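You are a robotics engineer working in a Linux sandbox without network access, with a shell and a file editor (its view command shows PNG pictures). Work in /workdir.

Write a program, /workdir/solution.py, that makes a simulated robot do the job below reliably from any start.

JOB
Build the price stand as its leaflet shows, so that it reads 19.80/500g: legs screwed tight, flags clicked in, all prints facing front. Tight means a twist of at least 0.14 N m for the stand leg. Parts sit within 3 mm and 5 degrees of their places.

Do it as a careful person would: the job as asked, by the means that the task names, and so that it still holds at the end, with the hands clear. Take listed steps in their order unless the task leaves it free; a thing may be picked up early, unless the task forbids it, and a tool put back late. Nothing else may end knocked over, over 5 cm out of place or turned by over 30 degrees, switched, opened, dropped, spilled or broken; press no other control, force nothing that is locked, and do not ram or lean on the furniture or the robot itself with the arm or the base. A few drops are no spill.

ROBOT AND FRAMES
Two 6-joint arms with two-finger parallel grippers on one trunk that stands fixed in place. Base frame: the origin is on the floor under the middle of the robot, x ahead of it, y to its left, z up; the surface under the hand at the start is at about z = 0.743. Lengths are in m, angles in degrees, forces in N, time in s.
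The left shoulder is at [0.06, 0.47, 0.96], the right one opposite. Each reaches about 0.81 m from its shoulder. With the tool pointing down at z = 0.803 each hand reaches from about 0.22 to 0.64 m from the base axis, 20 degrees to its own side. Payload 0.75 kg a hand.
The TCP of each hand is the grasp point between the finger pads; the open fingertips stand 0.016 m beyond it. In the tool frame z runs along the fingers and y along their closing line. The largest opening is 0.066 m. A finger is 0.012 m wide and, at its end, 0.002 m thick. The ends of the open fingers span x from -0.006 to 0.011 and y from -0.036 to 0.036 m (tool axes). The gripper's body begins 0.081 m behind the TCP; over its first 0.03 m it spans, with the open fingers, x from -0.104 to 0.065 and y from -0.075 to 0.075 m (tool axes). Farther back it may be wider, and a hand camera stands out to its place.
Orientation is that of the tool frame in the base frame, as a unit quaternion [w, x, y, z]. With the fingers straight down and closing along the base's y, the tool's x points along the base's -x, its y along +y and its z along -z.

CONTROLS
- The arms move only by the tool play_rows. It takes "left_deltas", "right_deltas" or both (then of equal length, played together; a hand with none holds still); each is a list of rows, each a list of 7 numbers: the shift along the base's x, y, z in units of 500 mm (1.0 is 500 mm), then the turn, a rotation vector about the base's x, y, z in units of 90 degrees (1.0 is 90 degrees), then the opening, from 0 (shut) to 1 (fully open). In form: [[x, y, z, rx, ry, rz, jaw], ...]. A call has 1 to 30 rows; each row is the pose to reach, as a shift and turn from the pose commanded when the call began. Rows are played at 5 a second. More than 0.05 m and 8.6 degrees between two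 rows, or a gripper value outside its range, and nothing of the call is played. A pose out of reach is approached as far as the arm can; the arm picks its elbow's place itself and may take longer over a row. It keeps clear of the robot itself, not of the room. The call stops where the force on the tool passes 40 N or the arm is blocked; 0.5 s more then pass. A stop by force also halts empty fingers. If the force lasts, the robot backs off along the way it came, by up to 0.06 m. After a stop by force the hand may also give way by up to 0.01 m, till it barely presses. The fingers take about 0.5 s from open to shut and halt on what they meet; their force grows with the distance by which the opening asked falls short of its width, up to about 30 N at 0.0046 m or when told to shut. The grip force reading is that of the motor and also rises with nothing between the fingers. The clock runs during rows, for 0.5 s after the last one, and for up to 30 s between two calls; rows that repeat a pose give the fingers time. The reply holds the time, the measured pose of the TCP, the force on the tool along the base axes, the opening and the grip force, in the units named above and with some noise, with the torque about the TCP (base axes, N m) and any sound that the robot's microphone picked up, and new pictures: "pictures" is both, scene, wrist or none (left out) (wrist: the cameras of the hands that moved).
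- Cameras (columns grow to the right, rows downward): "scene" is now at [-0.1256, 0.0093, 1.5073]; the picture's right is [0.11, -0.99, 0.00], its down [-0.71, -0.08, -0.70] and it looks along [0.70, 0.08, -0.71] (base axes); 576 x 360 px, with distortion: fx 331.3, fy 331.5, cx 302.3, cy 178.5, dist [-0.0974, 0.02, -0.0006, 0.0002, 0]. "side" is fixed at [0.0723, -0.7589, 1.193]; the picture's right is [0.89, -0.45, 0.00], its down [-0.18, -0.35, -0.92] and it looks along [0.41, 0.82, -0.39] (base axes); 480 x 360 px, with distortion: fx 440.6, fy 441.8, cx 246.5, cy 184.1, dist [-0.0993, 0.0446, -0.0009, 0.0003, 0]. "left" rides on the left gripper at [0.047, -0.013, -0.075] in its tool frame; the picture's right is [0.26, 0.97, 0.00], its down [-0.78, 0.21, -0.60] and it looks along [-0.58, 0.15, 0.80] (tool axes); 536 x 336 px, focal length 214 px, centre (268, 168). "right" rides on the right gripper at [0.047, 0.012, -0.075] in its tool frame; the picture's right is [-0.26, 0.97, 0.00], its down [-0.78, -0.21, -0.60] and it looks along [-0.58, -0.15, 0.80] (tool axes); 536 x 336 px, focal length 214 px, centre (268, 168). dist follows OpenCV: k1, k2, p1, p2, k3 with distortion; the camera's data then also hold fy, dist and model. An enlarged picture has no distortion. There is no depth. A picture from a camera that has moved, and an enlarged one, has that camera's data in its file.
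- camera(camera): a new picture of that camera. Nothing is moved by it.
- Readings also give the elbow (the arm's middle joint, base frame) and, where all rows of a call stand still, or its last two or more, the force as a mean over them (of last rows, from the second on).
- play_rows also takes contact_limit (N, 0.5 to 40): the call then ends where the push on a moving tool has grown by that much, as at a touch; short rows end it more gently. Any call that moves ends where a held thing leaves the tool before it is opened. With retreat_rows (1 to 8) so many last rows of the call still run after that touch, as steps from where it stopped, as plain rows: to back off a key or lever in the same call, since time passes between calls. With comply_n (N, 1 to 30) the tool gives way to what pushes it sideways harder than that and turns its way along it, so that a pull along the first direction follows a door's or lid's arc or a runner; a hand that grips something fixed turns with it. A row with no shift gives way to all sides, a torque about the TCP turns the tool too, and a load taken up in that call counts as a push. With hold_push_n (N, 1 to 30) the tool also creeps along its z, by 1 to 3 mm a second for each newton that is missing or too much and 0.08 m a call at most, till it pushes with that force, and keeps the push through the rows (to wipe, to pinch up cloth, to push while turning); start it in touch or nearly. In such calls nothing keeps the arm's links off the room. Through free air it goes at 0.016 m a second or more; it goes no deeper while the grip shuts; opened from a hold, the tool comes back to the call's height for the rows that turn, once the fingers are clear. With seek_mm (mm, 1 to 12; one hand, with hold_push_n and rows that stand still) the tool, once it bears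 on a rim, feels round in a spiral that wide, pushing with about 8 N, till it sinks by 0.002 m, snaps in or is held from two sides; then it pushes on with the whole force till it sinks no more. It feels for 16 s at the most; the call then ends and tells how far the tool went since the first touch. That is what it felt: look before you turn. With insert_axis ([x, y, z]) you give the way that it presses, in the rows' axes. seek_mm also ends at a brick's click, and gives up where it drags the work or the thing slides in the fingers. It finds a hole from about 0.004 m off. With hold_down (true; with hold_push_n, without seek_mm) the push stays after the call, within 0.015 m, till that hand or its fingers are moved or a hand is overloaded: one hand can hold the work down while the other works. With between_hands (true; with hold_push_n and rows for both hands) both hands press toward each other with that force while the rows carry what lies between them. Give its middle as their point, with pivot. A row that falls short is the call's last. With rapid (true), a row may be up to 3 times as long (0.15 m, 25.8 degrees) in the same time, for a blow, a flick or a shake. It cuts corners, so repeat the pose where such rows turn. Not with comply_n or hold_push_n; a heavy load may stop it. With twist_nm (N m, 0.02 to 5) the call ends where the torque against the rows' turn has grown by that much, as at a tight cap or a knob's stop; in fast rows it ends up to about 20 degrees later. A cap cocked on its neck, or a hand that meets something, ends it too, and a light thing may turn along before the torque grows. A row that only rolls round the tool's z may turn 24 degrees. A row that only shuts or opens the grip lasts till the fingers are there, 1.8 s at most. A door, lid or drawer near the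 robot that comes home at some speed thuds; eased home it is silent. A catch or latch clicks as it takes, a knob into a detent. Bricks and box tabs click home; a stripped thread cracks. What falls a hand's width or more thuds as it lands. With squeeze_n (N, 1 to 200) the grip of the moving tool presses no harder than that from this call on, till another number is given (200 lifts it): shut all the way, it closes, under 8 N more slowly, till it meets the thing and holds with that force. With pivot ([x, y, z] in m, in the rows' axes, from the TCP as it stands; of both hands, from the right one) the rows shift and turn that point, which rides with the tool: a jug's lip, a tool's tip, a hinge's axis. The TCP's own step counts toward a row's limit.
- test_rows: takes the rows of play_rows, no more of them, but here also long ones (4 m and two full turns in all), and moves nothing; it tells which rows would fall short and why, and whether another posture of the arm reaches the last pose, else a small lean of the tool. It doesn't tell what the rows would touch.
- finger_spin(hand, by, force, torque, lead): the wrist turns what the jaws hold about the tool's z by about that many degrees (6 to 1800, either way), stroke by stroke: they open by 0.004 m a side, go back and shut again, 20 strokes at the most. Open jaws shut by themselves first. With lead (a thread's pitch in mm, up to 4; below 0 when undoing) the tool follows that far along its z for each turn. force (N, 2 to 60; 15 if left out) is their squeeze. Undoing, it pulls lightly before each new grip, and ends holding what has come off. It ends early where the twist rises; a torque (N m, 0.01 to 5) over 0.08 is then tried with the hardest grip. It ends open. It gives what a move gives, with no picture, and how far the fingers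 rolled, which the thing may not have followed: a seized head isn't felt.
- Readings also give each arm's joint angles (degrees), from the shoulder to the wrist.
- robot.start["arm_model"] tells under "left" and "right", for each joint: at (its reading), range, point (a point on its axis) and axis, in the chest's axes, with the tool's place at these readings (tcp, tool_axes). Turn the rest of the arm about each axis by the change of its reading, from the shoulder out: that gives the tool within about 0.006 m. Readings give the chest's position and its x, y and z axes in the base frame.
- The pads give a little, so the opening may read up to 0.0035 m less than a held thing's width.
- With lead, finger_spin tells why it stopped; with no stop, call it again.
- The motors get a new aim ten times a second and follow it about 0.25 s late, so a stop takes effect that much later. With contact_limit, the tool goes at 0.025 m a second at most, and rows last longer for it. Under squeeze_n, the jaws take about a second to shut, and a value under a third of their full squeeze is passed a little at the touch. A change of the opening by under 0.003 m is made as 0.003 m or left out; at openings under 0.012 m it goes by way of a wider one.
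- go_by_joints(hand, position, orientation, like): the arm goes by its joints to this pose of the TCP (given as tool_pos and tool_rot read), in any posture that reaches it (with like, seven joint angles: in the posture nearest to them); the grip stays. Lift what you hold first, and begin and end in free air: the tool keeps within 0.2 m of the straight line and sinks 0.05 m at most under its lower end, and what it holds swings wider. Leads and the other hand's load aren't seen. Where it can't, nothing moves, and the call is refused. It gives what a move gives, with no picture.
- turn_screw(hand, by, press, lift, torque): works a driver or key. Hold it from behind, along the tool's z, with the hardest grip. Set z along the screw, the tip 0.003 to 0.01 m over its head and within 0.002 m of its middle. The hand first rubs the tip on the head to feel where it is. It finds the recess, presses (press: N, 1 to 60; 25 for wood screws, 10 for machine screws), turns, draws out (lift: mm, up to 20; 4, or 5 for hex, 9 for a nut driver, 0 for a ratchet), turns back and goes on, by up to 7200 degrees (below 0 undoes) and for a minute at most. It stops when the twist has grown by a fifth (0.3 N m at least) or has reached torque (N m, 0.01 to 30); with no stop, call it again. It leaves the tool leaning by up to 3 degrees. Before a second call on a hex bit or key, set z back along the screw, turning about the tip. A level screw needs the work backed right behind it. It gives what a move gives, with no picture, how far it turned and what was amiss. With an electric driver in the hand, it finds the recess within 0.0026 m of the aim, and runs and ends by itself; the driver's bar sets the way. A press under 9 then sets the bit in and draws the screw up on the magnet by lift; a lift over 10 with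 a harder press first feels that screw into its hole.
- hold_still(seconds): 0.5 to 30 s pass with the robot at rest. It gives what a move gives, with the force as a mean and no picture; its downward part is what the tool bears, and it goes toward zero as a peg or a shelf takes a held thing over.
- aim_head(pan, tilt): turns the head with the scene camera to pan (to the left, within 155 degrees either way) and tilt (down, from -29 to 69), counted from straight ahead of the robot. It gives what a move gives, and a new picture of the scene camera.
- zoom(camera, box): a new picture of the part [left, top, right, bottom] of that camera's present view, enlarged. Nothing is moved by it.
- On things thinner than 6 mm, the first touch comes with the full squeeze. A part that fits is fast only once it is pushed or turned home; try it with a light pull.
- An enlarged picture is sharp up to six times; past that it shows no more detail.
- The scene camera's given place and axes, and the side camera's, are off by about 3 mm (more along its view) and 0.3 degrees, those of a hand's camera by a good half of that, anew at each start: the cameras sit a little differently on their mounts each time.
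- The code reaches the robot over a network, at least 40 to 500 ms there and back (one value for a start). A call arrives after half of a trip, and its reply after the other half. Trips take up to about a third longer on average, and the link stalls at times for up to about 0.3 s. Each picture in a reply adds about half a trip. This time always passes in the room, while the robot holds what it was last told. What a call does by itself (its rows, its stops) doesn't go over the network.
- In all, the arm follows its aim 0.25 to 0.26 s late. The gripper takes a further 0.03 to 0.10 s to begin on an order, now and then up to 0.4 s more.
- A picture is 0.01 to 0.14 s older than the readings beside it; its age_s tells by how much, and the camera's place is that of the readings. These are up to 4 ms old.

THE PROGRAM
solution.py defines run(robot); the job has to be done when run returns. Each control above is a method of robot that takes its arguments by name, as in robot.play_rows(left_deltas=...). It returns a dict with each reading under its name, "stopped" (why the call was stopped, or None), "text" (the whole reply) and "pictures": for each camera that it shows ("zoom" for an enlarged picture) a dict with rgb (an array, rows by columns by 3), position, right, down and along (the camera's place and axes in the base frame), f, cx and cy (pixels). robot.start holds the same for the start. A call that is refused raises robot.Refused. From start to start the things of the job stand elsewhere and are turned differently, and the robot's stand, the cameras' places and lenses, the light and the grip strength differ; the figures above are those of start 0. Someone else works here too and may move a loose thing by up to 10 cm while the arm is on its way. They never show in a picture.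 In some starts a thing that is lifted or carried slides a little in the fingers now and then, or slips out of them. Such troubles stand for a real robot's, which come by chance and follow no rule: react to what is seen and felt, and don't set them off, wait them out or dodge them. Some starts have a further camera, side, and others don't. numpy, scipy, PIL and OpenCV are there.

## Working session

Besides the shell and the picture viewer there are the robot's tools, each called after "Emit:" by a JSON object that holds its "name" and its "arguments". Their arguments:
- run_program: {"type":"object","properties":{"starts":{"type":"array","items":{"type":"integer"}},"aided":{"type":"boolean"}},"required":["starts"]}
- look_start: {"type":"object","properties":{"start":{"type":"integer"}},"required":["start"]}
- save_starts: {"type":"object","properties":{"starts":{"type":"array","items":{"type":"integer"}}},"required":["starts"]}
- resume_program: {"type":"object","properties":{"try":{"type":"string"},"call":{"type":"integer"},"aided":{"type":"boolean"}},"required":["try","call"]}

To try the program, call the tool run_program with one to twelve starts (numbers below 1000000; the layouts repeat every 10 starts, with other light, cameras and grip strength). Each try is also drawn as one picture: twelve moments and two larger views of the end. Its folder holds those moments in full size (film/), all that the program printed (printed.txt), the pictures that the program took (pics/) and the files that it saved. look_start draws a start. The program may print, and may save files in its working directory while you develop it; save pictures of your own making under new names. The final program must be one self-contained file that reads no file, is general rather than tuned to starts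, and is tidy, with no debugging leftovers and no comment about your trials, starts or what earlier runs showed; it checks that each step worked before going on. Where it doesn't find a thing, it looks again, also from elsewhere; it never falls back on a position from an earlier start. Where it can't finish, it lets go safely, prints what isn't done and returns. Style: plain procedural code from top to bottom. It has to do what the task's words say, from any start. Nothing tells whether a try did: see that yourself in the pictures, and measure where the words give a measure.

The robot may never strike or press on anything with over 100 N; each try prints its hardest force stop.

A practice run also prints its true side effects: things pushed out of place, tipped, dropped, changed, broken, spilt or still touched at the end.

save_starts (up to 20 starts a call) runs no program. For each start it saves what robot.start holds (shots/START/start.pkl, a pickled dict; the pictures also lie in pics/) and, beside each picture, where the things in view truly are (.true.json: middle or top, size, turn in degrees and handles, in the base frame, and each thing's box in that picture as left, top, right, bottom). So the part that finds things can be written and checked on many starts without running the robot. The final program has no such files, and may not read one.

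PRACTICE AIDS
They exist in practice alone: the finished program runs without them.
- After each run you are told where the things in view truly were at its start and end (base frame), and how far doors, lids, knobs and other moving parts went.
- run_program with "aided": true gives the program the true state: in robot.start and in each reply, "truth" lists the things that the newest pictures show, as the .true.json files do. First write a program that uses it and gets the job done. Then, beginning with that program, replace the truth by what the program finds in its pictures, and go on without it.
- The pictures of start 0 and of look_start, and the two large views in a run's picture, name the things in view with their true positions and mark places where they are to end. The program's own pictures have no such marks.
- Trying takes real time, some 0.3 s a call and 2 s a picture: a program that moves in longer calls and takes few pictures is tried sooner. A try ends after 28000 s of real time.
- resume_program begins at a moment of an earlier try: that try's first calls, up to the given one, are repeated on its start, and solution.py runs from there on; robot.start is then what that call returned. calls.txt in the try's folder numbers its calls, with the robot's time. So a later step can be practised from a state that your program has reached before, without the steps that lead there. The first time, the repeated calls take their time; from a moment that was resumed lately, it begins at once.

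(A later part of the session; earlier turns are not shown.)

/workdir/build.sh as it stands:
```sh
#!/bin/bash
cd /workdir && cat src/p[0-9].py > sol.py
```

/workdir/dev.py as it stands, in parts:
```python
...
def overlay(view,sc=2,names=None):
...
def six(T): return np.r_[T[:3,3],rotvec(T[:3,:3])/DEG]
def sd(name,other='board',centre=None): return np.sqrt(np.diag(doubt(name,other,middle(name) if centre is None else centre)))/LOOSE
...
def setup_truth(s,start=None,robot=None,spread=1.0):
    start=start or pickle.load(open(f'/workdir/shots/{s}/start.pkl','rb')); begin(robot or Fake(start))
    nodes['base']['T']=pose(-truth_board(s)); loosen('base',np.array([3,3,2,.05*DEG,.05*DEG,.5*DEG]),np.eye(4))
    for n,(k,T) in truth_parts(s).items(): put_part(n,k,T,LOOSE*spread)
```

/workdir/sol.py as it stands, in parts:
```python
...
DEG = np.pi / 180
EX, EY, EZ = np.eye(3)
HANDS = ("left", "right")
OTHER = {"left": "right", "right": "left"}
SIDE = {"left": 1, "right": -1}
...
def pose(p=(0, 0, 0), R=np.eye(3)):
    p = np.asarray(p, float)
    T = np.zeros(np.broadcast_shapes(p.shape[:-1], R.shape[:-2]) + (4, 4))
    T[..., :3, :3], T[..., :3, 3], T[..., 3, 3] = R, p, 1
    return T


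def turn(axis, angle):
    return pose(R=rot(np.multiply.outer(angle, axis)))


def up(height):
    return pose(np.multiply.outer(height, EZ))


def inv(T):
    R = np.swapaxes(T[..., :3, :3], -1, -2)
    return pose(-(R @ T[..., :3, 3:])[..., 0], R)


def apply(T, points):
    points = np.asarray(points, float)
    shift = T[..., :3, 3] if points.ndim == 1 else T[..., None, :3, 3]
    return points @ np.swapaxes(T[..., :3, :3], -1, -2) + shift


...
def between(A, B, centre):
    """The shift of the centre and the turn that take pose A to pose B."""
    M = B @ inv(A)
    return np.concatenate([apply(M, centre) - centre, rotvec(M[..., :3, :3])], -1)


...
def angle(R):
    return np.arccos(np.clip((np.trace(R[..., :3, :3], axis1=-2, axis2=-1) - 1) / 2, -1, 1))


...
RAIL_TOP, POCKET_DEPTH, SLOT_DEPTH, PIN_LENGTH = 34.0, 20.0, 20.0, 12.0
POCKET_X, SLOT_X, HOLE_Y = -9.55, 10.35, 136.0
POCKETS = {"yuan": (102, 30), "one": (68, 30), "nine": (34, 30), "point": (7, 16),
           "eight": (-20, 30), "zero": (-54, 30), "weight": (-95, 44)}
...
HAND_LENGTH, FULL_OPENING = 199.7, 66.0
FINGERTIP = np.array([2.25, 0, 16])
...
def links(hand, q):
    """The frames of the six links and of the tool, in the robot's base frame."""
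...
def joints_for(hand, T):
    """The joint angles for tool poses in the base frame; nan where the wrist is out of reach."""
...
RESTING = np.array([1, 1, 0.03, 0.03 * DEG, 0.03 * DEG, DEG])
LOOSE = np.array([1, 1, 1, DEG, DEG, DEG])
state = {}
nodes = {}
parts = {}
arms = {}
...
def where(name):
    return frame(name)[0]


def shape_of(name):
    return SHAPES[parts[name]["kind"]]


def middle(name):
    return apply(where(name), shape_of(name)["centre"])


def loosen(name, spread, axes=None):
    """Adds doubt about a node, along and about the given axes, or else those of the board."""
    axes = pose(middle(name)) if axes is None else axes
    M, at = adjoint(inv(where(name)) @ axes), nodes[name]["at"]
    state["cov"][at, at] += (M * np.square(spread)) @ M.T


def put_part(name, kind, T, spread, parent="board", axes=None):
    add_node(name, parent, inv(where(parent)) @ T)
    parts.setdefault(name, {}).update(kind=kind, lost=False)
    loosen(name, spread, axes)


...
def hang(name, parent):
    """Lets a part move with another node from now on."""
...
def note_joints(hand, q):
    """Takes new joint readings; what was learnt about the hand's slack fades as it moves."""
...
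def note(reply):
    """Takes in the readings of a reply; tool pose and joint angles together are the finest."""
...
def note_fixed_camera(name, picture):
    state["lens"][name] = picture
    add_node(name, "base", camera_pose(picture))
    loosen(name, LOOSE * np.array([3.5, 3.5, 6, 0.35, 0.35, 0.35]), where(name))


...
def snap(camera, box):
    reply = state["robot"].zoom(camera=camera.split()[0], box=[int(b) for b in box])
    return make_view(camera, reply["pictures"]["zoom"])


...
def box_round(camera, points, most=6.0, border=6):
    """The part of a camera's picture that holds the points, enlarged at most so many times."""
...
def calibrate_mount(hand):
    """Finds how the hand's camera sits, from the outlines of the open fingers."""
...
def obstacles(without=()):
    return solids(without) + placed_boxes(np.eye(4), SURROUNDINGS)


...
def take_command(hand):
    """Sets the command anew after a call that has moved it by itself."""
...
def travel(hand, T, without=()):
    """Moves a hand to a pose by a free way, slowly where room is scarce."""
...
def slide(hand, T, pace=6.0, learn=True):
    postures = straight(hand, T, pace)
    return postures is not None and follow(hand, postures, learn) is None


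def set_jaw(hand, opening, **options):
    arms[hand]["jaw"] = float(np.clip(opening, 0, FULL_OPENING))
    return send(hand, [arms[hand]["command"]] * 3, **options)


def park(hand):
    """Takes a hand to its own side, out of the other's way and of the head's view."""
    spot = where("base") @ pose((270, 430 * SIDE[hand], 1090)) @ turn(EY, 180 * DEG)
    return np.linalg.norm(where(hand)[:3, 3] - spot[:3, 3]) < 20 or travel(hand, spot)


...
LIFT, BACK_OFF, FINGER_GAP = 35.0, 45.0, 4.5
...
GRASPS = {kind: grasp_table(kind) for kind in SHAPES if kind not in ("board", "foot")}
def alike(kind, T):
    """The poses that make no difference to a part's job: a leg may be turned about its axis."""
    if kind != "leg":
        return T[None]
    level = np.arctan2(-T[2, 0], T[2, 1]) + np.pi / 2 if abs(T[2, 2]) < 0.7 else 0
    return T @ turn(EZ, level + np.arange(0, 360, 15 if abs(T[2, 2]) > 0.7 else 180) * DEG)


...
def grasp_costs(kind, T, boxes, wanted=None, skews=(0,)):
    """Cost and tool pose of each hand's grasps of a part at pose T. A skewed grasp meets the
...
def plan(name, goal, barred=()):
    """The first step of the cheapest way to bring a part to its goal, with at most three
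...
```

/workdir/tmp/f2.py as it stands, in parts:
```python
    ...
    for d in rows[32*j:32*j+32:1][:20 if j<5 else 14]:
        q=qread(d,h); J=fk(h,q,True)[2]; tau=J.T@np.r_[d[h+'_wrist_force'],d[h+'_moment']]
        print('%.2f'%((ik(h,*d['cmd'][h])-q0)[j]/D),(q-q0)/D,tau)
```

View /workdir/tmp/a.png

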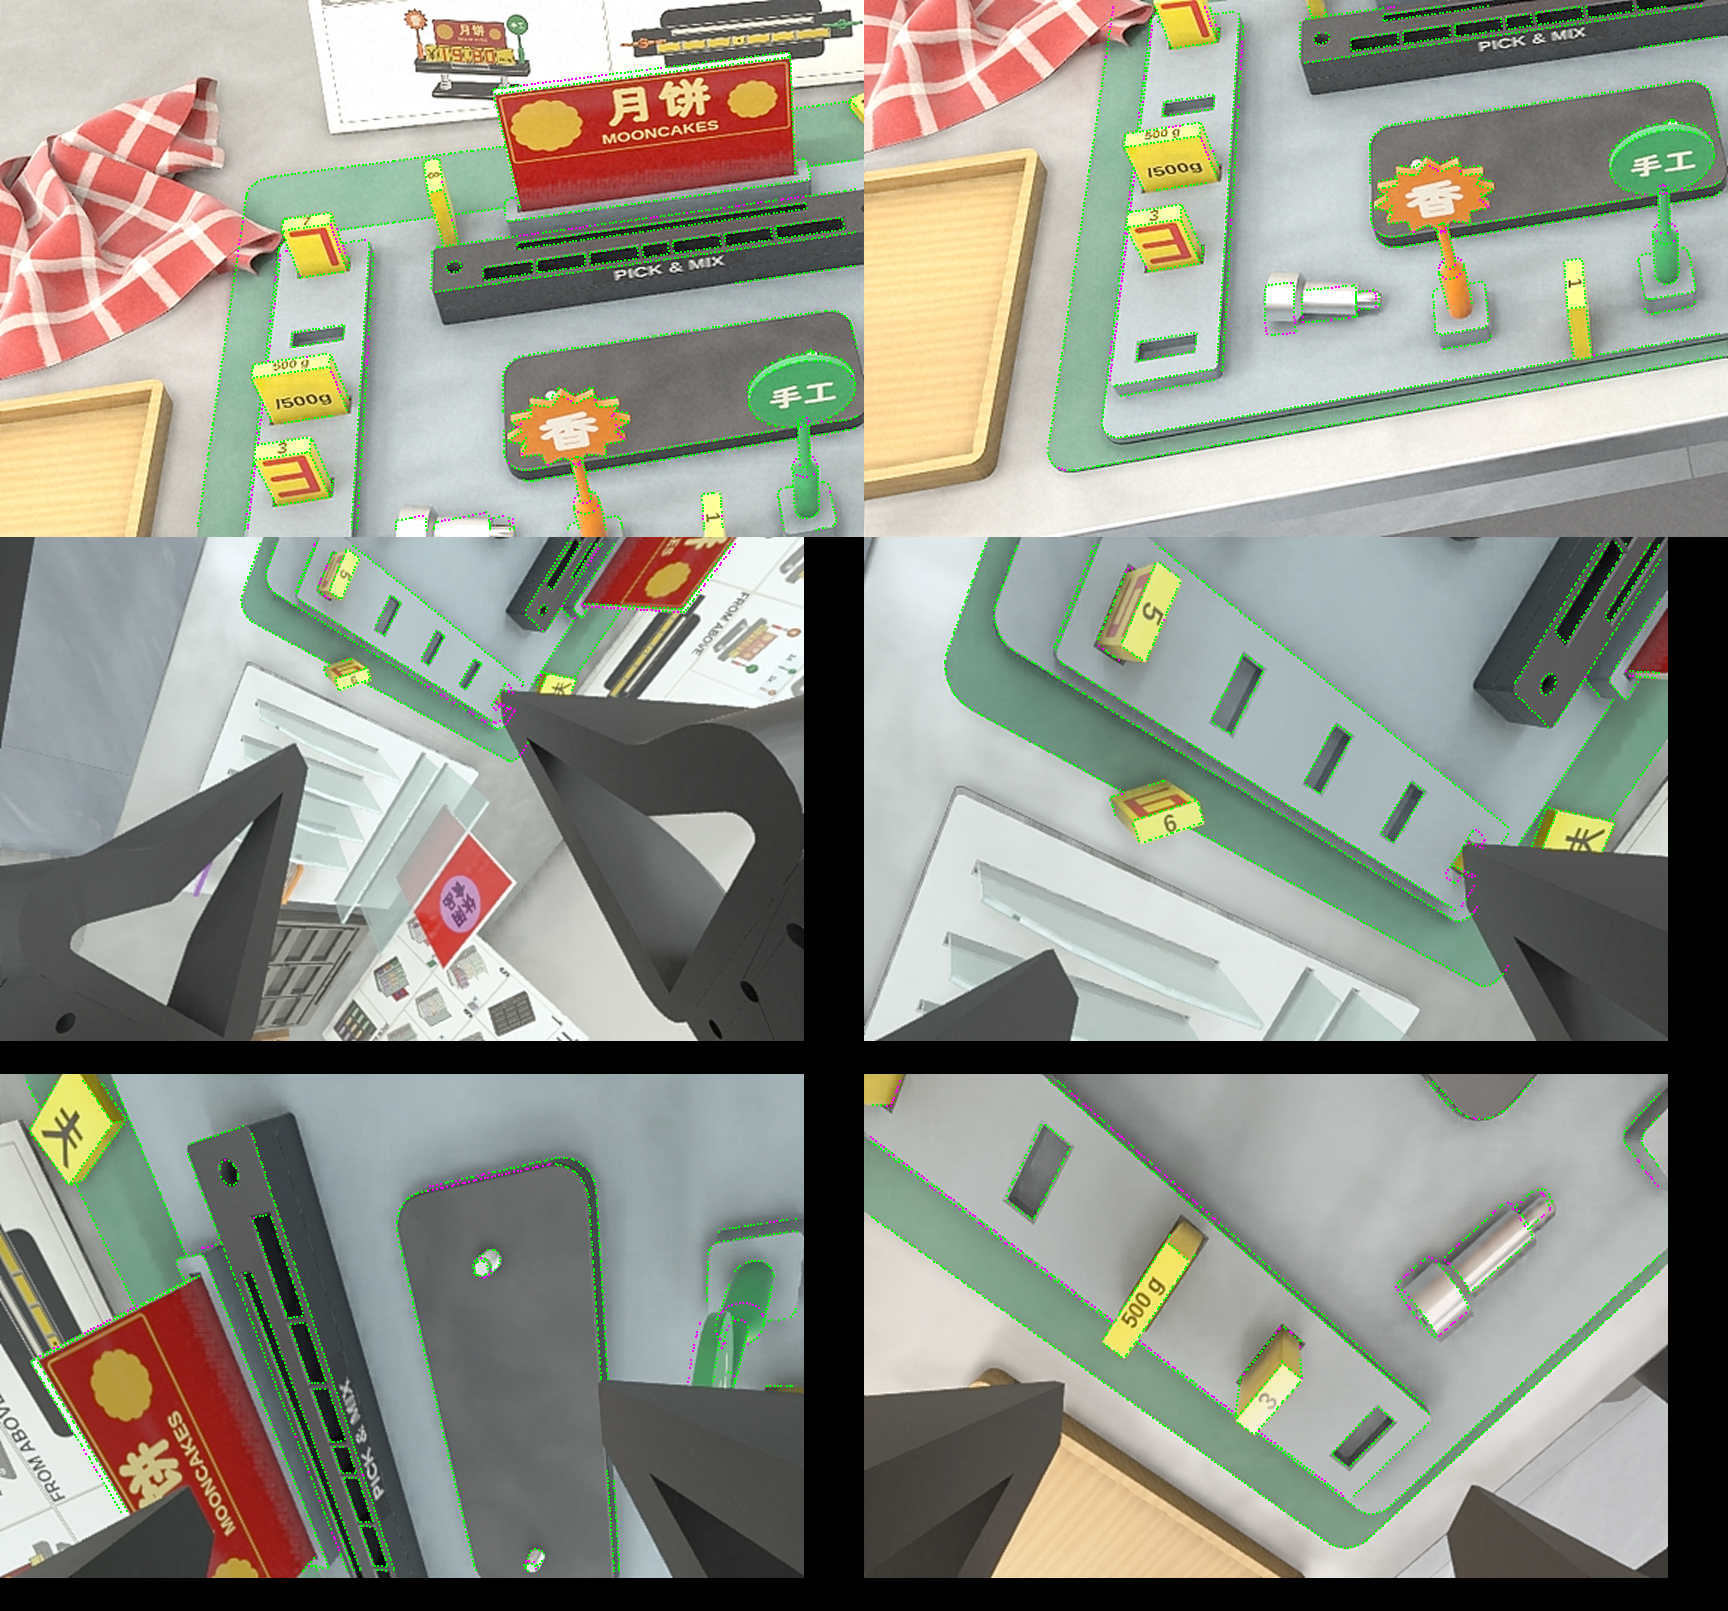

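```bash
cd /workdir && cat > tmp/t2.py <<'E'
from dev import *
def goals():
    g=[('leg L',pose((-25,80,12))),('leg R',pose((-25,-80,12))),('rail',pose((-25,0,62)))]
    R=g[2][1]
    g+=[(n,R@pose((POCKET_X,y,RAIL_TOP-POCKET_DEPTH+28))) for n,(y,w) in POCKETS.items()]
    return g+[('card',R@pose((SLOT_X,0,RAIL_TOP-SLOT_DEPTH))),('star',R@pose((0,136,34))),('round',R@pose((0,-136,34)))]
for s in map(int,sys.argv[1:]):
    setup_truth(s)
    for h in HANDS: note_joints(h,joints_for(h,pose((270,430*SIDE[h],1090))@turn(EY,180*DEG)))
    print('layout',s,'rail',six(where('rail')))
    for n,G in goals():
        o=[]; t0=time.time()
        if n not in parts: print('  missing',n); continue
        for k in range(5):
            p=plan(n,G)
            if p is None: o.append('NONE'); break
            Gr=GRASPS[parts[n]['kind']]['T'][p['grasp']]
            o.append('%s w%d c%.1f tilt%d>%d sk%d'%(p['hand'][0],p['width'],p['cost'],np.arccos(-p['tool'][2,2])/DEG,np.arccos(np.clip(-(p['target']@Gr)[2,2],-1,1))/DEG,angle(inv(p['tool'])@p['square'])/DEG+.5)+('' if p['final'] else ' @%d,%d,%d'%tuple(p['target'][:3,3]))+(' y%d'%apply(Gr,FINGERTIP)[1] if n in('card','rail') else ''))
            nodes[n]['T']=p['target']
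            if p['final']: break
        nodes[n]['T']=G
        print('  ',n.ljust(7),'%.1fs'%(time.time()-t0),' | '.join(o))
E
(./py tmp/t2.py 0 1 2 3 4 > tmp/o1.txt 2>&1 &  sleep 1; ./py tmp/t2.py 5 6 7 8 9 > tmp/o2.txt 2>&1; wait); cat tmp/o1.txt tmp/o2.txt
```

```text
layout 0 rail [80.  0.  0.  0.  0.  0.]
   leg L   0.5s l w18 c8.9 tilt7>90 sk0 @-135,130,0 | l w18 c0.1 tilt9>9 sk0
   leg R   0.1s r w18 c0.0 tilt0>0 sk0
   rail    0.0s r w38 c4.4 tilt26>20 sk18 y1
   yuan    11.9s r w30 c28.6 tilt40>40 sk0 @-135,-140,5 | r w56 c18.5 tilt20>20 sk0 @120,-150,5 | r w30 c9.1 tilt9>80 sk0 @-135,-140,28 | r w10 c1.1 tilt39>39 sk0
   one     0.1s r w10 c0.6 tilt30>30 sk0
   nine    0.1s r w10 c1.2 tilt9>9 sk0
   point   0.0s r w10 c0.1 tilt9>9 sk0
   eight   1.2s l w10 c6.1 tilt30>30 sk0 @-135,0,28 | r w10 c0.6 tilt30>30 sk0
   zero    5.2s NONE
   weight  0.1s l w10 c1.3 tilt40>40 sk0
   card    0.0s r w5 c3.9 tilt50>49 sk7 y1
   star    0.0s l w5 c0.0 tilt0>0 sk0
   round   0.0s r w5 c0.0 tilt0>0 sk0
layout 1 rail [80.  0.  0.  0.  0.  0.]
   leg L   0.0s l w18 c7.4 tilt26>70 sk0
   leg R   0.8s NONE
   rail    0.0s r w38 c4.4 tilt26>20 sk18 y1
   yuan    1.9s r w10 c5.9 tilt30>30 sk0 @-135,0,28 | l w10 c0.6 tilt30>30 sk0
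   one     6.2s l w30 c19.9 tilt20>20 sk0 @45,140,5 | l w30 c9.7 tilt0>90 sk0 @-135,140,28 | l w10 c0.2 tilt20>20 sk0
   nine    0.0s r w10 c0.2 tilt20>20 sk0
   point   0.0s r w10 c0.1 tilt9>9 sk0
   eight   0.1s l w10 c0.4 tilt20>20 sk0
   zero    0.1s r w10 c0.1 tilt9>9 sk0
   weight  0.0s l w10 c1.3 tilt40>40 sk0
   card    0.0s r w5 c3.9 tilt50>49 sk7 y1
   star    0.0s l w5 c0.0 tilt0>0 sk0
   round   0.0s r w5 c0.0 tilt0>0 sk0
layout 2 rail [80.  0.  0.  0.  0.  0.]
   leg L   0.4s l w18 c10.5 tilt13>13 sk0 @45,150,13 | l w18 c4.2 tilt36>60 sk0
   leg R   0.4s r w18 c6.9 tilt17>80 sk0 @-135,-140,0 | r w18 c0.1 tilt9>9 sk0
   rail    0.0s l w38 c4.1 tilt26>20 sk18 y-1
   yuan    0.1s r w10 c6.4 tilt41>39 sk10
   one     0.0s l w10 c0.8 tilt0>0 sk0
   nine    1.2s r w30 c6.0 tilt9>9 sk0 @-135,-140,28 | r w10 c0.7 tilt30>30 sk0
   point   0.0s r w10 c0.6 tilt20>20 sk0
   eight   1.7s l w30 c5.5 tilt19>19 sk0 @45,140,28 | l w10 c0.1 tilt9>9 sk0
   zero    0.1s r w10 c0.1 tilt9>9 sk0
   weight  0.1s l w10 c0.6 tilt30>30 sk0
   card    0.0s l w5 c3.1 tilt40>40 sk7 y-1
   star    0.0s l w5 c0.0 tilt0>0 sk0
   round   0.0s r w5 c0.0 tilt0>0 sk0
layout 3 rail [80.  0.  0.  0.  0.  0.]
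   leg L   0.1s l w18 c0.0 tilt0>0 sk0
   leg R   0.1s r w18 c0.0 tilt0>0 sk0
   rail    0.0s r w38 c4.4 tilt26>20 sk18 y1
   yuan    1.6s r w30 c7.1 tilt14>60 sk0 @-135,130,28 | l w10 c0.4 tilt20>20 sk0
   one     0.1s l w10 c0.0 tilt0>0 sk0
   nine    0.1s r w10 c2.3 tilt22>20 sk10
   point   0.0s r w10 c0.1 tilt9>9 sk0
   eight   0.1s l w10 c4.5 tilt80>20 sk10
   zero    5.7s r w30 c19.0 tilt19>20 sk0 @45,-140,5 | r w30 c9.5 tilt0>90 sk0 @-135,-140,28 | r w10 c0.2 tilt20>20 sk0
   weight  0.0s l w10 c1.3 tilt40>40 sk0
   card    0.0s r w5 c3.9 tilt50>49 sk7 y1
   star    0.0s l w5 c0.0 tilt0>0 sk0
   round   0.0s r w5 c0.0 tilt0>0 sk0
layout 4 rail [80.  0.  0.  0.  0.  0.]
   leg L   0.1s l w18 c0.0 tilt0>0 sk0
   leg R   0.6s NONE
   rail    0.0s l w38 c3.8 tilt20>9 sk18 y0
   yuan    1.5s r w10 c10.0 tilt31>30 sk10 @-135,-120,28 | l w10 c0.6 tilt30>30 sk0
   one     0.0s l w10 c0.1 tilt9>9 sk0
   nine    0.9s r w30 c12.7 tilt23>80 sk10 @-135,-120,28 | r w10 c2.0 tilt39>39 sk0
   point   0.0s r w10 c2.1 tilt30>30 sk0
   eight   0.1s l w10 c0.0 tilt0>0 sk0
   zero    0.1s r w10 c1.5 tilt49>49 sk0
   weight  0.0s l w10 c0.2 tilt9>9 sk0
   card    0.0s l w5 c1.7 tilt40>40 sk0 y-1
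   star    0.0s l w5 c0.0 tilt0>0 sk0
   round   0.0s r w5 c0.1 tilt9>9 sk0
layout 5 rail [80.  0.  0.  0.  0.  0.]
   leg L   0.4s l w18 c9.5 tilt13>153 sk0 @-45,160,13 | l w18 c3.0 tilt46>49 sk0
   leg R   0.1s r w18 c0.0 tilt0>0 sk0
   rail    0.0s r w38 c3.7 tilt20>9 sk18 y0
   yuan    0.1s r w10 c0.1 tilt9>9 sk0
   one     1.1s l w30 c7.2 tilt29>29 sk0 @-135,130,28 | l w10 c0.4 tilt20>20 sk0
   nine    1.3s r w30 c5.8 tilt26>40 sk0 @45,-140,28 | r w10 c0.0 tilt0>0 sk0
   point   0.0s r w10 c0.0 tilt0>0 sk0
   eight   0.1s l w10 c2.9 tilt40>40 sk0
   zero    5.4s NONE
   weight  1.4s l w10 c5.2 tilt9>9 sk0 @-135,130,28 | r w10 c0.2 tilt9>9 sk0
   card    0.0s r w5 c1.4 tilt39>39 sk0 y1
   star    0.0s l w5 c0.2 tilt20>20 sk0
   round   0.0s r w5 c0.0 tilt0>0 sk0
layout 6 rail [80.  0.  0.  0.  0.  0.]
   leg L   0.0s l w18 c8.3 tilt26>70 sk0
   leg R   0.1s r w18 c0.0 tilt0>0 sk0
   rail    0.0s r w38 c4.4 tilt26>20 sk18 y1
   yuan    0.1s r w30 c5.8 tilt50>50 sk0
   one     1.2s l w30 c7.1 tilt40>40 sk0 @45,140,28 | l w10 c0.1 tilt0>0 sk0
   nine    0.1s l w10 c4.2 tilt50>50 sk10
   point   0.0s r w10 c0.1 tilt9>9 sk0
   eight   0.1s l w10 c0.3 tilt20>20 sk0
   zero    5.3s NONE
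   weight  0.1s l w10 c1.3 tilt40>40 sk0
   card    0.0s r w5 c3.9 tilt50>49 sk7 y1
   star    0.0s l w5 c0.0 tilt0>0 sk0
   round   0.0s r w5 c0.0 tilt0>0 sk0
layout 7 rail [ 56. -11.   1.   0.   0.  -1.]
   leg L   0.0s l w18 c1.8 tilt67>29 sk0
   leg R   0.1s r w18 c0.0 tilt0>0 sk0
   rail    0.0s r w38 c3.0 tilt31>30 sk10 y1
   yuan    0.1s r w10 c2.7 tilt30>30 sk0
   one     0.0s l w10 c3.0 tilt22>20 sk10
   nine    0.1s r w10 c4.0 tilt22>20 sk10
   point   0.0s r w10 c0.7 tilt20>20 sk0
   eight   1.0s l w30 c6.8 tilt19>19 sk0 @-135,130,28 | l w10 c1.3 tilt40>40 sk0
   zero    0.1s r w10 c0.0 tilt0>0 sk0
   weight  1.2s l w10 c6.2 tilt20>20 sk0 @-135,130,28 | r w10 c1.0 tilt39>39 sk0
   card    0.0s r w5 c6.4 tilt60>59 sk14 y1
   star    0.0s l w5 c0.1 tilt9>9 sk0
   round   0.0s r w5 c0.0 tilt0>0 sk0
layout 8 rail [  77.  -29.    0.   -0.   -0. -179.]
   leg L   0.3s l w18 c7.9 tilt16>80 sk0 @-135,140,0 | l w18 c0.0 tilt0>0 sk0
   leg R   0.1s r w18 c0.7 tilt29>29 sk0
   rail    0.1s l w38 c9.6 tilt26>20 sk18 @45,140,0 y1 | l w38 c0.3 tilt0>0 sk0 y0
   yuan    1.7s r w10 c5.9 tilt20>20 sk0 @-135,-140,28 | l w10 c0.6 tilt20>20 sk0
   one     0.0s l w10 c0.1 tilt9>9 sk0
   nine    1.0s r w10 c8.0 tilt31>30 sk10 @-135,-140,28 | l w10 c0.6 tilt20>20 sk0
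   point   0.9s r w16 c6.7 tilt29>29 sk0 @-135,-140,28 | l w10 c0.7 tilt20>20 sk0
   eight   0.1s l w10 c0.1 tilt9>9 sk0
   zero    0.8s r w30 c12.3 tilt13>90 sk10 @-135,-140,28 | r w10 c0.8 tilt30>30 sk0
   weight  0.0s l w10 c0.5 tilt20>20 sk0
   card    0.0s l w5 c4.6 tilt41>40 sk14 y-1
   star    0.0s l w5 c0.0 tilt0>0 sk0
   round   0.0s r w5 c0.3 tilt20>20 sk0
layout 9 rail [80.  0.  0.  0.  0.  0.]
   leg L   0.3s l w18 c7.0 tilt17>80 sk0 @-135,130,0 | l w18 c0.1 tilt9>9 sk0
   leg R   0.5s r w18 c8.4 tilt10>80 sk0 @-135,0,0 | l w18 c0.6 tilt29>29 sk0
   rail    0.0s l w38 c3.8 tilt20>9 sk18 y0
   yuan    0.1s l w10 c1.1 tilt20>20 sk0
   one     0.0s l w10 c0.1 tilt10>9 sk0
   nine    0.1s r w10 c3.9 tilt41>39 sk10
   point   0.0s r w10 c2.1 tilt30>30 sk0
   eight   0.1s l w10 c0.0 tilt0>0 sk0
   zero    0.1s r w10 c0.4 tilt20>20 sk0
   weight  0.1s l w10 c0.2 tilt9>9 sk0
   card    0.0s l w5 c1.7 tilt40>40 sk0 y-1
   star    0.0s l w5 c0.0 tilt0>0 sk0
   round   0.0s r w5 c0.1 tilt9>9 sk0
```

```bash
cd /workdir
cat > src/p6.py <<'E'


# ---------------------------------------------------------------------------- looking

def look(camera, points, most=6.0, first=()):
    view = snap(camera, box_round(camera, points, most))
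    return track_all(view, first)


def corners(name):
    return apply(where(name), shape_of(name)["corners"])


def round_about(point, radius):
    return point + radius * np.vstack([np.eye(3), -np.eye(3)])


def aim_head():
    robot = state["robot"]
    way = apply(inv(where("base")), (0, 0, 20)) - 1000 * np.array(state["lens"]["scene"]["position"])
    reply = note(robot.aim_head(pan=float(np.arctan2(way[1], way[0]) / DEG),
                                tilt=float(np.arctan2(-way[2], np.hypot(*way[:2])) / DEG)))
    note_fixed_camera("scene", reply["pictures"]["scene"])


def inspect(hand, name):
    """Looks at a part with a hand's camera and the head's. Tells whether it is where it was thought."""
    fits = [look(camera, round_about(middle(name), shape_of(name)["radius"] + 12), 4, [name]).get(name)
            for camera in ("scene", hand + " camera")]
    return any(fit and fit["support"] > 0.6 for fit in fits)


# ---------------------------------------------------------------------------- taking

def take(name, step):
    hand, arm = step["hand"], arms[step["hand"]]
    grasp = inv(where(name)) @ step["tool"]
    square = inv(where(name)) @ step["square"]
    park(OTHER[hand])
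    arm["jaw"] = min(step["width"] + 2 * FINGER_GAP, FULL_OPENING)
    if not travel(hand, step["tool"] @ up(-BACK_OFF)) or not inspect(hand, name):
        return False
    for back in (16, 0):
        slide(hand, where(name) @ grasp @ up(-back))
        inspect(hand, name)
    set_jaw(hand, 0)
    print(name, "width", arm["opening"])
    put_part(name, parts[name]["kind"], where(hand) @ inv(square), LOOSE * (1.5, 0.6, 1.5, 2, 4, 2), hand,
             where(hand) @ pose(FINGERTIP))
    arm["held"] = name
    slide(hand, up(LIFT) @ where(hand))
    return inspect(hand, name)
E
cat >> dev.py <<'E'
class Rec:
    """records all calls"""
    def __init__(s,robot): s.robot=robot; s.start=robot.start; s.Refused=robot.Refused; s.log=[]; s.n=0
    def __getattr__(s,name):
        def call(**kw):
            s.n+=1
            r=getattr(s.robot,name)(**kw); s.log.append((name,kw,r)); return r
        return call
    def dump(s): pickle.dump((s.start,s.log),open('log.pkl','wb'))
VIEWS=[]
def hook_views(out='ov'):
    import os; os.makedirs(out,exist_ok=True); orig=sol.track_all
    def track_all(view,first=()):
        f=orig(view,first); n=state['robot'].n
        cv2.imwrite('%s/%04d_%s.jpg'%(out,n,view['camera'].split()[0]),overlay(view,1.5)[...,::-1],[cv2.IMWRITE_JPEG_QUALITY,92])
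        log('  look',n,view['camera'],'%.2fmm/px'%(np.linalg.norm(middle(first[0])-view['T'][:3,3])/view['f']) if first else '',' '.join('%s %.2f/%d'%(k,x['support'],x['surprise']) for k,x in f.items()))
        return f
    sol.track_all=track_all
def log(*a):
    with open('log.txt','a') as f: print(*a,file=f)
def hook_moves():
    orig=sol.follow
    def follow(hand,postures,*a,**k):
        r=orig(hand,postures,*a,**k); T=links(hand,postures[-1])[6]; A=links(hand,arms[hand]['q'])[6]
        log('  move',state['robot'].n,hand,len(postures),'miss',(arms[hand]['q']-postures[-1])/DEG,between(T,A,T[:3,3])[:3],r or '')
        return r
    sol.follow=follow
def start_truth(robot,s):
    """dev start: truth for parts, short calibration"""
    rec=Rec(robot); setup_truth(s,robot.start,rec); hook_views(); hook_moves()
    note_fixed_camera('scene',robot.start['pictures']['scene'])
    for h in HANDS:
        take_command(h); f=calibrate_mount(h); log('mount',h,f and f['support'],six(nodes[h+' camera']['T']))
    for h in HANDS: sol.track_all(snap(h+' camera',(0,0,536,336)))
    for h in HANDS: park(h)
    aim_head()
    for x in (-90,90):
        for y in (-140,140): look('scene',round_about(np.array([x,y,0]),130))
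    return rec
E
cat > solution.py <<'E'
import sys; sys.path.insert(0,'/workdir')
from dev import *
def run(robot):
    rec=start_truth(robot,3)
    try:
        name='leg R'; goal=where('foot')@pose((0,-80,12)); p=plan(name,goal); h=p['hand']
        print(take(name,p), six(nodes[name]['T']), sd(name,h))
        def tool_for(z):
            T=up(z)@where('foot')@pose((0,-80,12)); opts=alike('leg',T)@inv(nodes[name]['T']); ref=goal@turn(EZ,0)
            return opts[np.argmin(angle(inv(R0)@opts))]
        c,tools,_=grasp_costs('leg',goal,obstacles([name])); R0=tools[HANDS.index(h),p['grasp']]
        def rel(): return six(inv(where('foot')@pose((0,-80,12)))@where(name))
        def lk():
            pt=apply(where('foot'),(0,-80,30))
            look('scene',round_about(pt,50),first=[name]); look(h+' camera',round_about(pt,45),first=[name]); print('rel',rel(),sd(name,'foot',pt))
        print(travel(h,tool_for(35))); lk()
        for z in (16,15,15): slide(h,tool_for(z)); lk()
        for z in (12,9,6,3,0):
            slide(h,tool_for(z),3,learn=False); print(z,rel(),rec.log[-1][2][h+'_wrist_force'])
        lk()
        for k in range(4):
            r=note(rec.finger_spin(hand=h,by=360,force=20,torque=0.2,lead=1.5)); print(r['text'].split('\n')[-3:],r['stopped'])
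            if k==0:
                print(r['text']); arms[h]['held']=None; hang(name,'board')
            loosen(name,LOOSE*2); loosen('foot',RESTING*2); lk(); print('foot',six(where('foot')))
    finally: rec.dump()
E
./build.sh
```

```text
(no output)
```

Emit:
{"name": "run_program", "arguments": {"starts": [3]}}

```text
start 3: the program ran to its end; ended at 269 s after 57 calls; force stops 0; side effects: price foot is still touched; picture: runs/009_start3/film.png
truly, at the start (base frame, m): tile rail middle [0.535, -0.01, 0.768], turned -90.0 degrees; yuan tile middle [0.529, -0.32, 0.764], turned 161.0 degrees; number one tile middle [0.36, 0.278, 0.771], turned -127.0 degrees; number nine tile middle [0.303, -0.171, 0.779], turned 91.0 degrees; point tile middle [0.571, -0.235, 0.78], turned -90.0 degrees; number eight tile middle [0.251, 0.133, 0.745], turned 91.0 degrees; number zero tile middle [0.657, -0.208, 0.748], turned -79.0 degrees; weight tile middle [0.455, 0.215, 0.78], turned -90.0 degrees; red name card middle [0.595, -0.01, 0.814], turned -90.0 degrees; stand leg middle [0.355, 0.145, 0.782], turned -90.0 degrees; stand leg middle [0.355, -0.165, 0.782], turned -90.0 degrees; orange star flag middle [0.33, 0.05, 0.832], turned -90.0 degrees; green round flag middle [0.33, -0.07, 0.831], turned -90.0 degrees; number three tile middle [0.397, 0.215, 0.78], turned -90.0 degrees; stand foot middle [0.43, -0.01, 0.763], turned -90.0 degrees; number five tile middle [0.339, -0.235, 0.78], turned -90.0 degrees
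truly, at the end (base frame, m): tile rail middle [0.535, -0.01, 0.768], turned -90.0 degrees; yuan tile middle [0.529, -0.32, 0.764], turned 161.0 degrees; number one tile middle [0.36, 0.278, 0.771], turned -127.0 degrees; number nine tile middle [0.303, -0.171, 0.779], turned 91.0 degrees; point tile middle [0.571, -0.235, 0.78], turned -90.0 degrees; number eight tile middle [0.251, 0.133, 0.745], turned 91.0 degrees; number zero tile middle [0.657, -0.208, 0.748], turned -79.0 degrees; weight tile middle [0.455, 0.215, 0.78], turned -90.0 degrees; red name card middle [0.595, -0.01, 0.814], turned -90.0 degrees; stand leg middle [0.355, 0.145, 0.782], turned -90.0 degrees; stand leg middle [0.431, -0.09, 0.798], turned 111.0 degrees; orange star flag middle [0.33, 0.05, 0.832], turned -90.0 degrees; green round flag middle [0.33, -0.07, 0.831], turned -90.0 degrees; stand foot middle [0.431, -0.01, 0.763], turned -90.0 degrees; parts board middle [0.455, -0.01, 0.756], turned -90.0 degrees; number five tile middle [0.339, -0.235, 0.78], turned -90.0 degrees
8   11.76   -0.21   -0.03 -135.  ] [-4.4, -6.1, -2.2]
9 [  -0.19   -0.66    9.42   -0.04    0.06 -135.03] [-5.9, -4.8, -3.2]
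6 [  -0.31    0.31    8.16    0.07    0.14 -134.96] [-3.8, -3.9, -2.0]
3 [  -0.59    0.22    5.46    0.03    0.11 -134.96] [-9.9, -10.4, -2.7]
0 [  -0.34    0.11    5.25    0.13   -0.07 -134.83] [-9.2, -10.1, 1.4]
rel [  -0.56    0.1     5.64    0.15   -0.12 -134.84] [0.15 0.13 0.26 0.15 0.22 1.96]
['fingers rolled: 32.0', 'strokes: 4', 'stopped: the arm has no room for the strokes'] the arm has no room for the strokes
clock: 128.2
left_tool_pos: [0.2705, 0.4252, 1.0909]
left_tool_rot: [0.003, -0.001, 1.0, -0.017]
left_wrist_force: [0.9, -0.2, 0.3]
left_mean force: [-0.05, 0.01, -0.01]
left_moment: [-0.03, 0.02, 0.02]
left_gripper_width: 0.0659
left_grasp_force: 0.0
left_joint angles: [10.3, -27.3, 0.0, 110.2, 1.8, 96.5, 10.6]
left_elbow: [-0.0229, 0.4848, 1.2541]
right_tool_pos: [0.4308, -0.0832, 0.7843]
right_tool_rot: [0.006, 0.631, 0.776, -0.001]
right_wrist_force: [-5.3, -5.1, 6.0]
right_mean force: [-6.66, -5.06, 5.38]
right_moment: [-0.04, -0.12, 0.0]
right_gripper_width: 0.027
right_grasp_force: 33.0
right_joint angles: [46.5, 48.8, 0.0, 66.7, -0.7, 64.5, 125.0]
right_elbow: [0.2419, -0.2782, 1.1131]
chest position: [-0.0002, 0.0, 0.9601]
chest axes: [[1.0, 0.0, 0.0002], [0.0, 1.0, 0.0], [-0.0002, 0.0, 1.0]]
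head pan, tilt: [0.8, 51.4]
fingers rolled: 32.0
strokes: 4
stopped: the arm has no room for the strokes
rel [  -2.08    5.03  -24.38   -1.41    1.31 -137.81] [2.06 2.05 2.02 2.01 2.01 2.8 ]
foot [-23.95   0.3    0.16   0.01   0.18   0.27]
['fingers rolled: 42.0', 'strokes: 4', 'stopped: the arm has no room for the strokes'] the arm has no room for the strokes
rel [  -2.18    5.03  -24.4    -1.49    1.35 -137.87] [2.9  2.89 2.85 2.83 2.83 3.44]
foot [-23.87   0.28   0.14   0.02   0.16   0.31]
['fingers rolled: 79.0', 'strokes: 3', 'stopped: the arm has no room for the strokes'] the arm has no room for the strokes
rel [  -2.36    4.93  -24.4    -1.54    1.35 -137.93] [3.55 3.54 3.49 3.47 3.47 3.98]
foot [-23.76   0.37   0.15   0.04   0.14   0.36]
['stopped: the force on the tool changed by as much as was asked; the commanded pose is now the measured one', 'fingers rolled: 199.0', 'strokes: 5'] the force on the tool changed by as much as was asked; the commanded pose is now the measured one
rel [  -2.1     5.11  -24.37   -1.56    1.35 -137.84] [4.1  4.08 4.02 4.   4.   4.45]
foot [-23.88   0.16   0.09   0.04   0.16   0.27]
```

```bash
cd /workdir/runs/009_start3 && head -12 printed.txt; cat log.txt | cut -c1-230; cat calls.txt | tail -25 | cut -c1-160; ls ov
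```

```text
leg R width 16.6
True [   3.35    0.6    46.08   89.51 -155.69    0.75] [0.2  0.2  0.42 0.26 0.25 1.99]
True
rel [  -0.48    1.1    35.29    0.68    0.42 -135.77] [0.18 0.16 0.3  0.2  0.25 1.98]
rel [  -0.87   -0.59   15.52   -0.3    -0.17 -134.98] [0.16 0.14 0.26 0.17 0.23 1.97]
rel [  -0.52    0.05   15.15   -0.09    0.07 -134.85] [0.15 0.13 0.25 0.15 0.22 1.96]
rel [  -0.47    0.88   15.62    0.05    0.08 -134.76] [0.14 0.12 0.23 0.14 0.21 1.96]
12 [  -0.95    0.08   11.76   -0.21   -0.03 -135.  ] [-4.4, -6.1, -2.2]
9 [  -0.19   -0.66    9.42   -0.04    0.06 -135.03] [-5.9, -4.8, -3.2]
6 [  -0.31    0.31    8.16    0.07    0.14 -134.96] [-3.8, -3.9, -2.0]
3 [  -0.59    0.22    5.46    0.03    0.11 -134.96] [-9.9, -10.4, -2.7]
0 [  -0.34    0.11    5.25    0.13   -0.07 -134.83] [-9.2, -10.1, 1.4]
mount left 0.9695431472081218 [ 48.01 -12.72 -75.05 -31.21 -23.99  72.38]
mount right 0.9895833333333334 [ 45.91  13.16 -72.08 -25.76 -33.46 100.86]
  look 5 left camera  board 0.90/1 rail 0.93/1 foot 0.96/1 card 0.67/2 star 0.62/1 round 0.98/1 leg L 0.92/0 weight 0.79/0 one 0.79/1 three 0.93/0 seven 0.76/0
  look 6 right camera  board 0.84/5 rail 0.80/0 foot 0.82/1 card 0.88/3 star 0.91/4 round 0.86/2 leg L 0.96/1 leg R 0.81/0 yuan 0.73/0 nine 1.00/0 zero 0.83/0 five 1.00/0 point 1.00/0
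  move 7 left 9 miss [ 0.06  0.09 -0.19 -0.05 -0.02 -0.  ] [ 0.78 -0.2   0.66] 
  move 8 right 6 miss [-0.02  0.14 -0.1   0.   -0.08  0.  ] [0.88 0.1  0.01] 
  look 10 scene  board 0.88/1 foot 1.00/1 star 0.85/2 round 0.88/0 leg R 0.93/2 yuan 1.00/5 nine 0.97/0 five 0.99/0
  look 11 scene  board 0.93/0 foot 1.00/0 star 0.87/1 round 0.91/0 leg L 0.86/1 weight 0.95/0 one 0.97/5 eight 0.91/0 three 0.97/1
  look 12 scene  board 0.89/1 rail 1.00/1 foot 1.00/0 card 1.00/2 star 0.89/0 round 0.91/1 leg R 0.92/0 yuan 1.00/18 zero 0.93/6 point 0.94/1
  look 13 scene  board 0.96/0 rail 1.00/0 foot 0.99/0 card 1.00/2 star 0.86/0 round 1.00/0 leg L 0.82/0 weight 1.00/0 three 0.85/1 seven 0.78/2
  move 14 right 10 miss [ 0.04 -0.4   0.53 -0.04 -0.18 -0.04] [-1.47 -1.29  0.64] 
  look 15 scene 0.77mm/px board 0.92/0 rail 1.00/0 foot 1.00/0 star 0.88/0 round 0.85/0 yuan 0.97/0 nine 0.98/0 five 0.98/0 leg R 0.94/0
  look 16 right camera 0.24mm/px board 1.00/2 nine 0.94/5 leg R 0.89/3
  move 17 right 5 miss [ 0.03  0.24 -0.18 -0.08  0.34  0.16] [-0.4  -0.45 -1.06] 
  look 18 scene 0.77mm/px board 0.90/0 rail 1.00/0 foot 1.00/0 star 0.87/0 round 0.87/0 nine 0.98/0 five 0.98/0 leg R 0.84/0
  look 19 right camera 0.24mm/px board 1.00/1 foot 0.89/3 nine 0.98/8 leg R 0.89/2
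  move 20 right 3 miss [ 0.04  0.13 -0.3  -0.17  0.19  0.23] [0.86 0.69 0.27] 
  look 21 scene 0.77mm/px board 0.93/0 rail 1.00/0 foot 1.00/0 star 0.88/0 round 0.89/0 nine 0.96/0 five 0.96/0 leg R 0.91/0
  look 22 right camera 0.25mm/px board 0.98/1 foot 0.99/5 nine 0.99/5 leg R 0.91/2
  move 24 right 6 miss [ 0.01  0.03 -0.    0.03 -0.24 -0.1 ] [ 0.42  0.72 -0.17] 
  look 25 scene 0.75mm/px board 0.95/0 rail 1.00/0 foot 1.00/0 star 0.89/0 round 0.88/0 yuan 1.00/0 nine 0.98/0 five 0.95/0 leg R 0.95/0
  look 26 right camera 0.25mm/px board 0.95/0 foot 0.92/0 nine 1.00/0 leg R 0.89/3
  move 27 right 21 miss [ 0.05  0.15 -0.36 -0.04  0.2  -0.09] [0.36 0.9  0.4 ] 
  look 28 scene 0.50mm/px board 0.90/0 rail 0.98/0 foot 1.00/0 star 0.84/0 round 0.82/0 five 0.94/0 leg R 0.89/1
  look 29 right camera 0.22mm/px foot 0.92/11 leg R 0.89/0
  move 30 right 4 miss [ 0.02 -0.02  0.24  0.07  0.04 -0.02] [-1.23 -0.69 -0.97] 
  look 31 scene 0.51mm/px board 0.93/0 rail 0.97/0 foot 0.99/0 star 0.82/0 round 0.84/0 five 1.00/0 leg R 0.93/2
  look 32 right camera 0.24mm/px foot 1.00/0 leg R 0.91/0
  move 33 right 1 miss [ 0.01 -0.06  0.02  0.26  0.07 -0.15] [-0.83  0.5   0.46] 
  look 34 scene 0.51mm/px board 0.93/0 rail 0.96/0 foot 0.99/0 star 0.81/0 round 0.83/0 five 1.00/0 leg R 0.93/1
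  look 35 right camera 0.24mm/px foot 0.94/11 leg R 0.93/0
  move 36 right 1 miss [ 0.02  0.   -0.06  0.03 -0.05 -0.11] [0.15 0.51 0.27] 
  look 37 scene 0.51mm/px board 0.94/0 rail 0.96/0 foot 0.99/0 star 0.82/0 round 0.82/0 five 0.94/0 leg R 0.90/1
  look 38 right camera 0.24mm/px foot 1.00/10 leg R 0.91/0
  move 39 right 2 miss [ 0.06  0.02 -0.01  0.04  0.14  0.04] [-0.82  0.11 -0.19] 
  move 40 right 1 miss [-0.06 -0.17  0.23  0.05 -0.06 -0.05] [-0.15 -0.73  0.47] 
  move 41 right 2 miss [ 0.01 -0.27  0.07  0.08  0.11 -0.06] [-0.3   0.19  2.18] 
  move 42 right 2 miss [ 0.03 -0.32  0.1   0.07  0.16 -0.04] [-0.56  0.13  2.48] 
  move 43 right 2 miss [ 0.08 -0.56 -0.02 -0.1   0.5  -0.06] [-0.39  0.11  5.28] 
  look 44 scene 0.52mm/px board 0.93/0 rail 0.97/0 foot 0.99/0 star 0.83/0 round 0.83/0 five 0.97/0 leg R 1.00/0
  look 45 right camera 0.25mm/px foot 1.00/1 leg R 0.83/2
  look 47 scene 0.53mm/px board 0.96/0 rail 1.00/0 foot 0.99/0 star 0.82/0 round 0.81/0 five 0.97/0
  look 48 right camera 0.32mm/px board 0.91/3 foot 0.94/1 leg R 0.44/6
  look 50 scene 0.53mm/px board 0.99/0 rail 1.00/0 foot 1.00/0 star 0.82/0 round 0.81/0 five 0.97/0
  look 51 right camera 0.30mm/px board 0.96/1 foot 0.86/0 leg R 0.51/6
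  look 53 scene 0.53mm/px board 0.96/0 rail 1.00/0 foot 1.00/0 star 0.83/0 round 0.77/0 five 0.97/0
  look 54 right camera 0.30mm/px board 0.94/1 foot 0.86/0 leg R 0.50/7
  look 56 scene 0.53mm/px board 0.98/0 rail 0.97/0 foot 0.98/0 star 0.83/0 round 0.79/0 five 0.94/0 leg R 0.37/1
  look 57 right camera 0.27mm/px board 0.83/0 rail 0.81/4 foot 0.92/2 leg R 0.42/6
33 41.8 s play_rows
34 42.1 s zoom
35 42.6 s zoom
36 44.4 s play_rows
37 44.7 s zoom
38 45.2 s zoom
39 47.2 s play_rows
40 48.8 s play_rows
41 50.6 s play_rows
42 52.4 s play_rows
43 54.2 s play_rows
44 54.5 s zoom
45 55.0 s zoom
46 128.2 s finger_spin
47 128.5 s zoom
48 129.0 s zoom
49 156.1 s finger_spin
50 156.4 s zoom
51 156.9 s zoom
52 191.7 s finger_spin
53 191.9 s zoom
54 192.5 s zoom
55 268.1 s finger_spin
56 268.4 s zoom
57 269.0 s zoom
0005_left.jpg
0006_right.jpg
0010_scene.jpg
0011_scene.jpg
0012_scene.jpg
0013_scene.jpg
0015_scene.jpg
0016_right.jpg
0018_scene.jpg
0019_right.jpg
0021_scene.jpg
0022_right.jpg
0025_scene.jpg
0026_right.jpg
0028_scene.jpg
0029_right.jpg
0031_scene.jpg
0032_right.jpg
0034_scene.jpg
0035_right.jpg
0037_scene.jpg
0038_right.jpg
0044_scene.jpg
0045_right.jpg
0047_scene.jpg
0048_right.jpg
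0050_scene.jpg
0051_right.jpg
0053_scene.jpg
0054_right.jpg
0056_scene.jpg
0057_right.jpg
```

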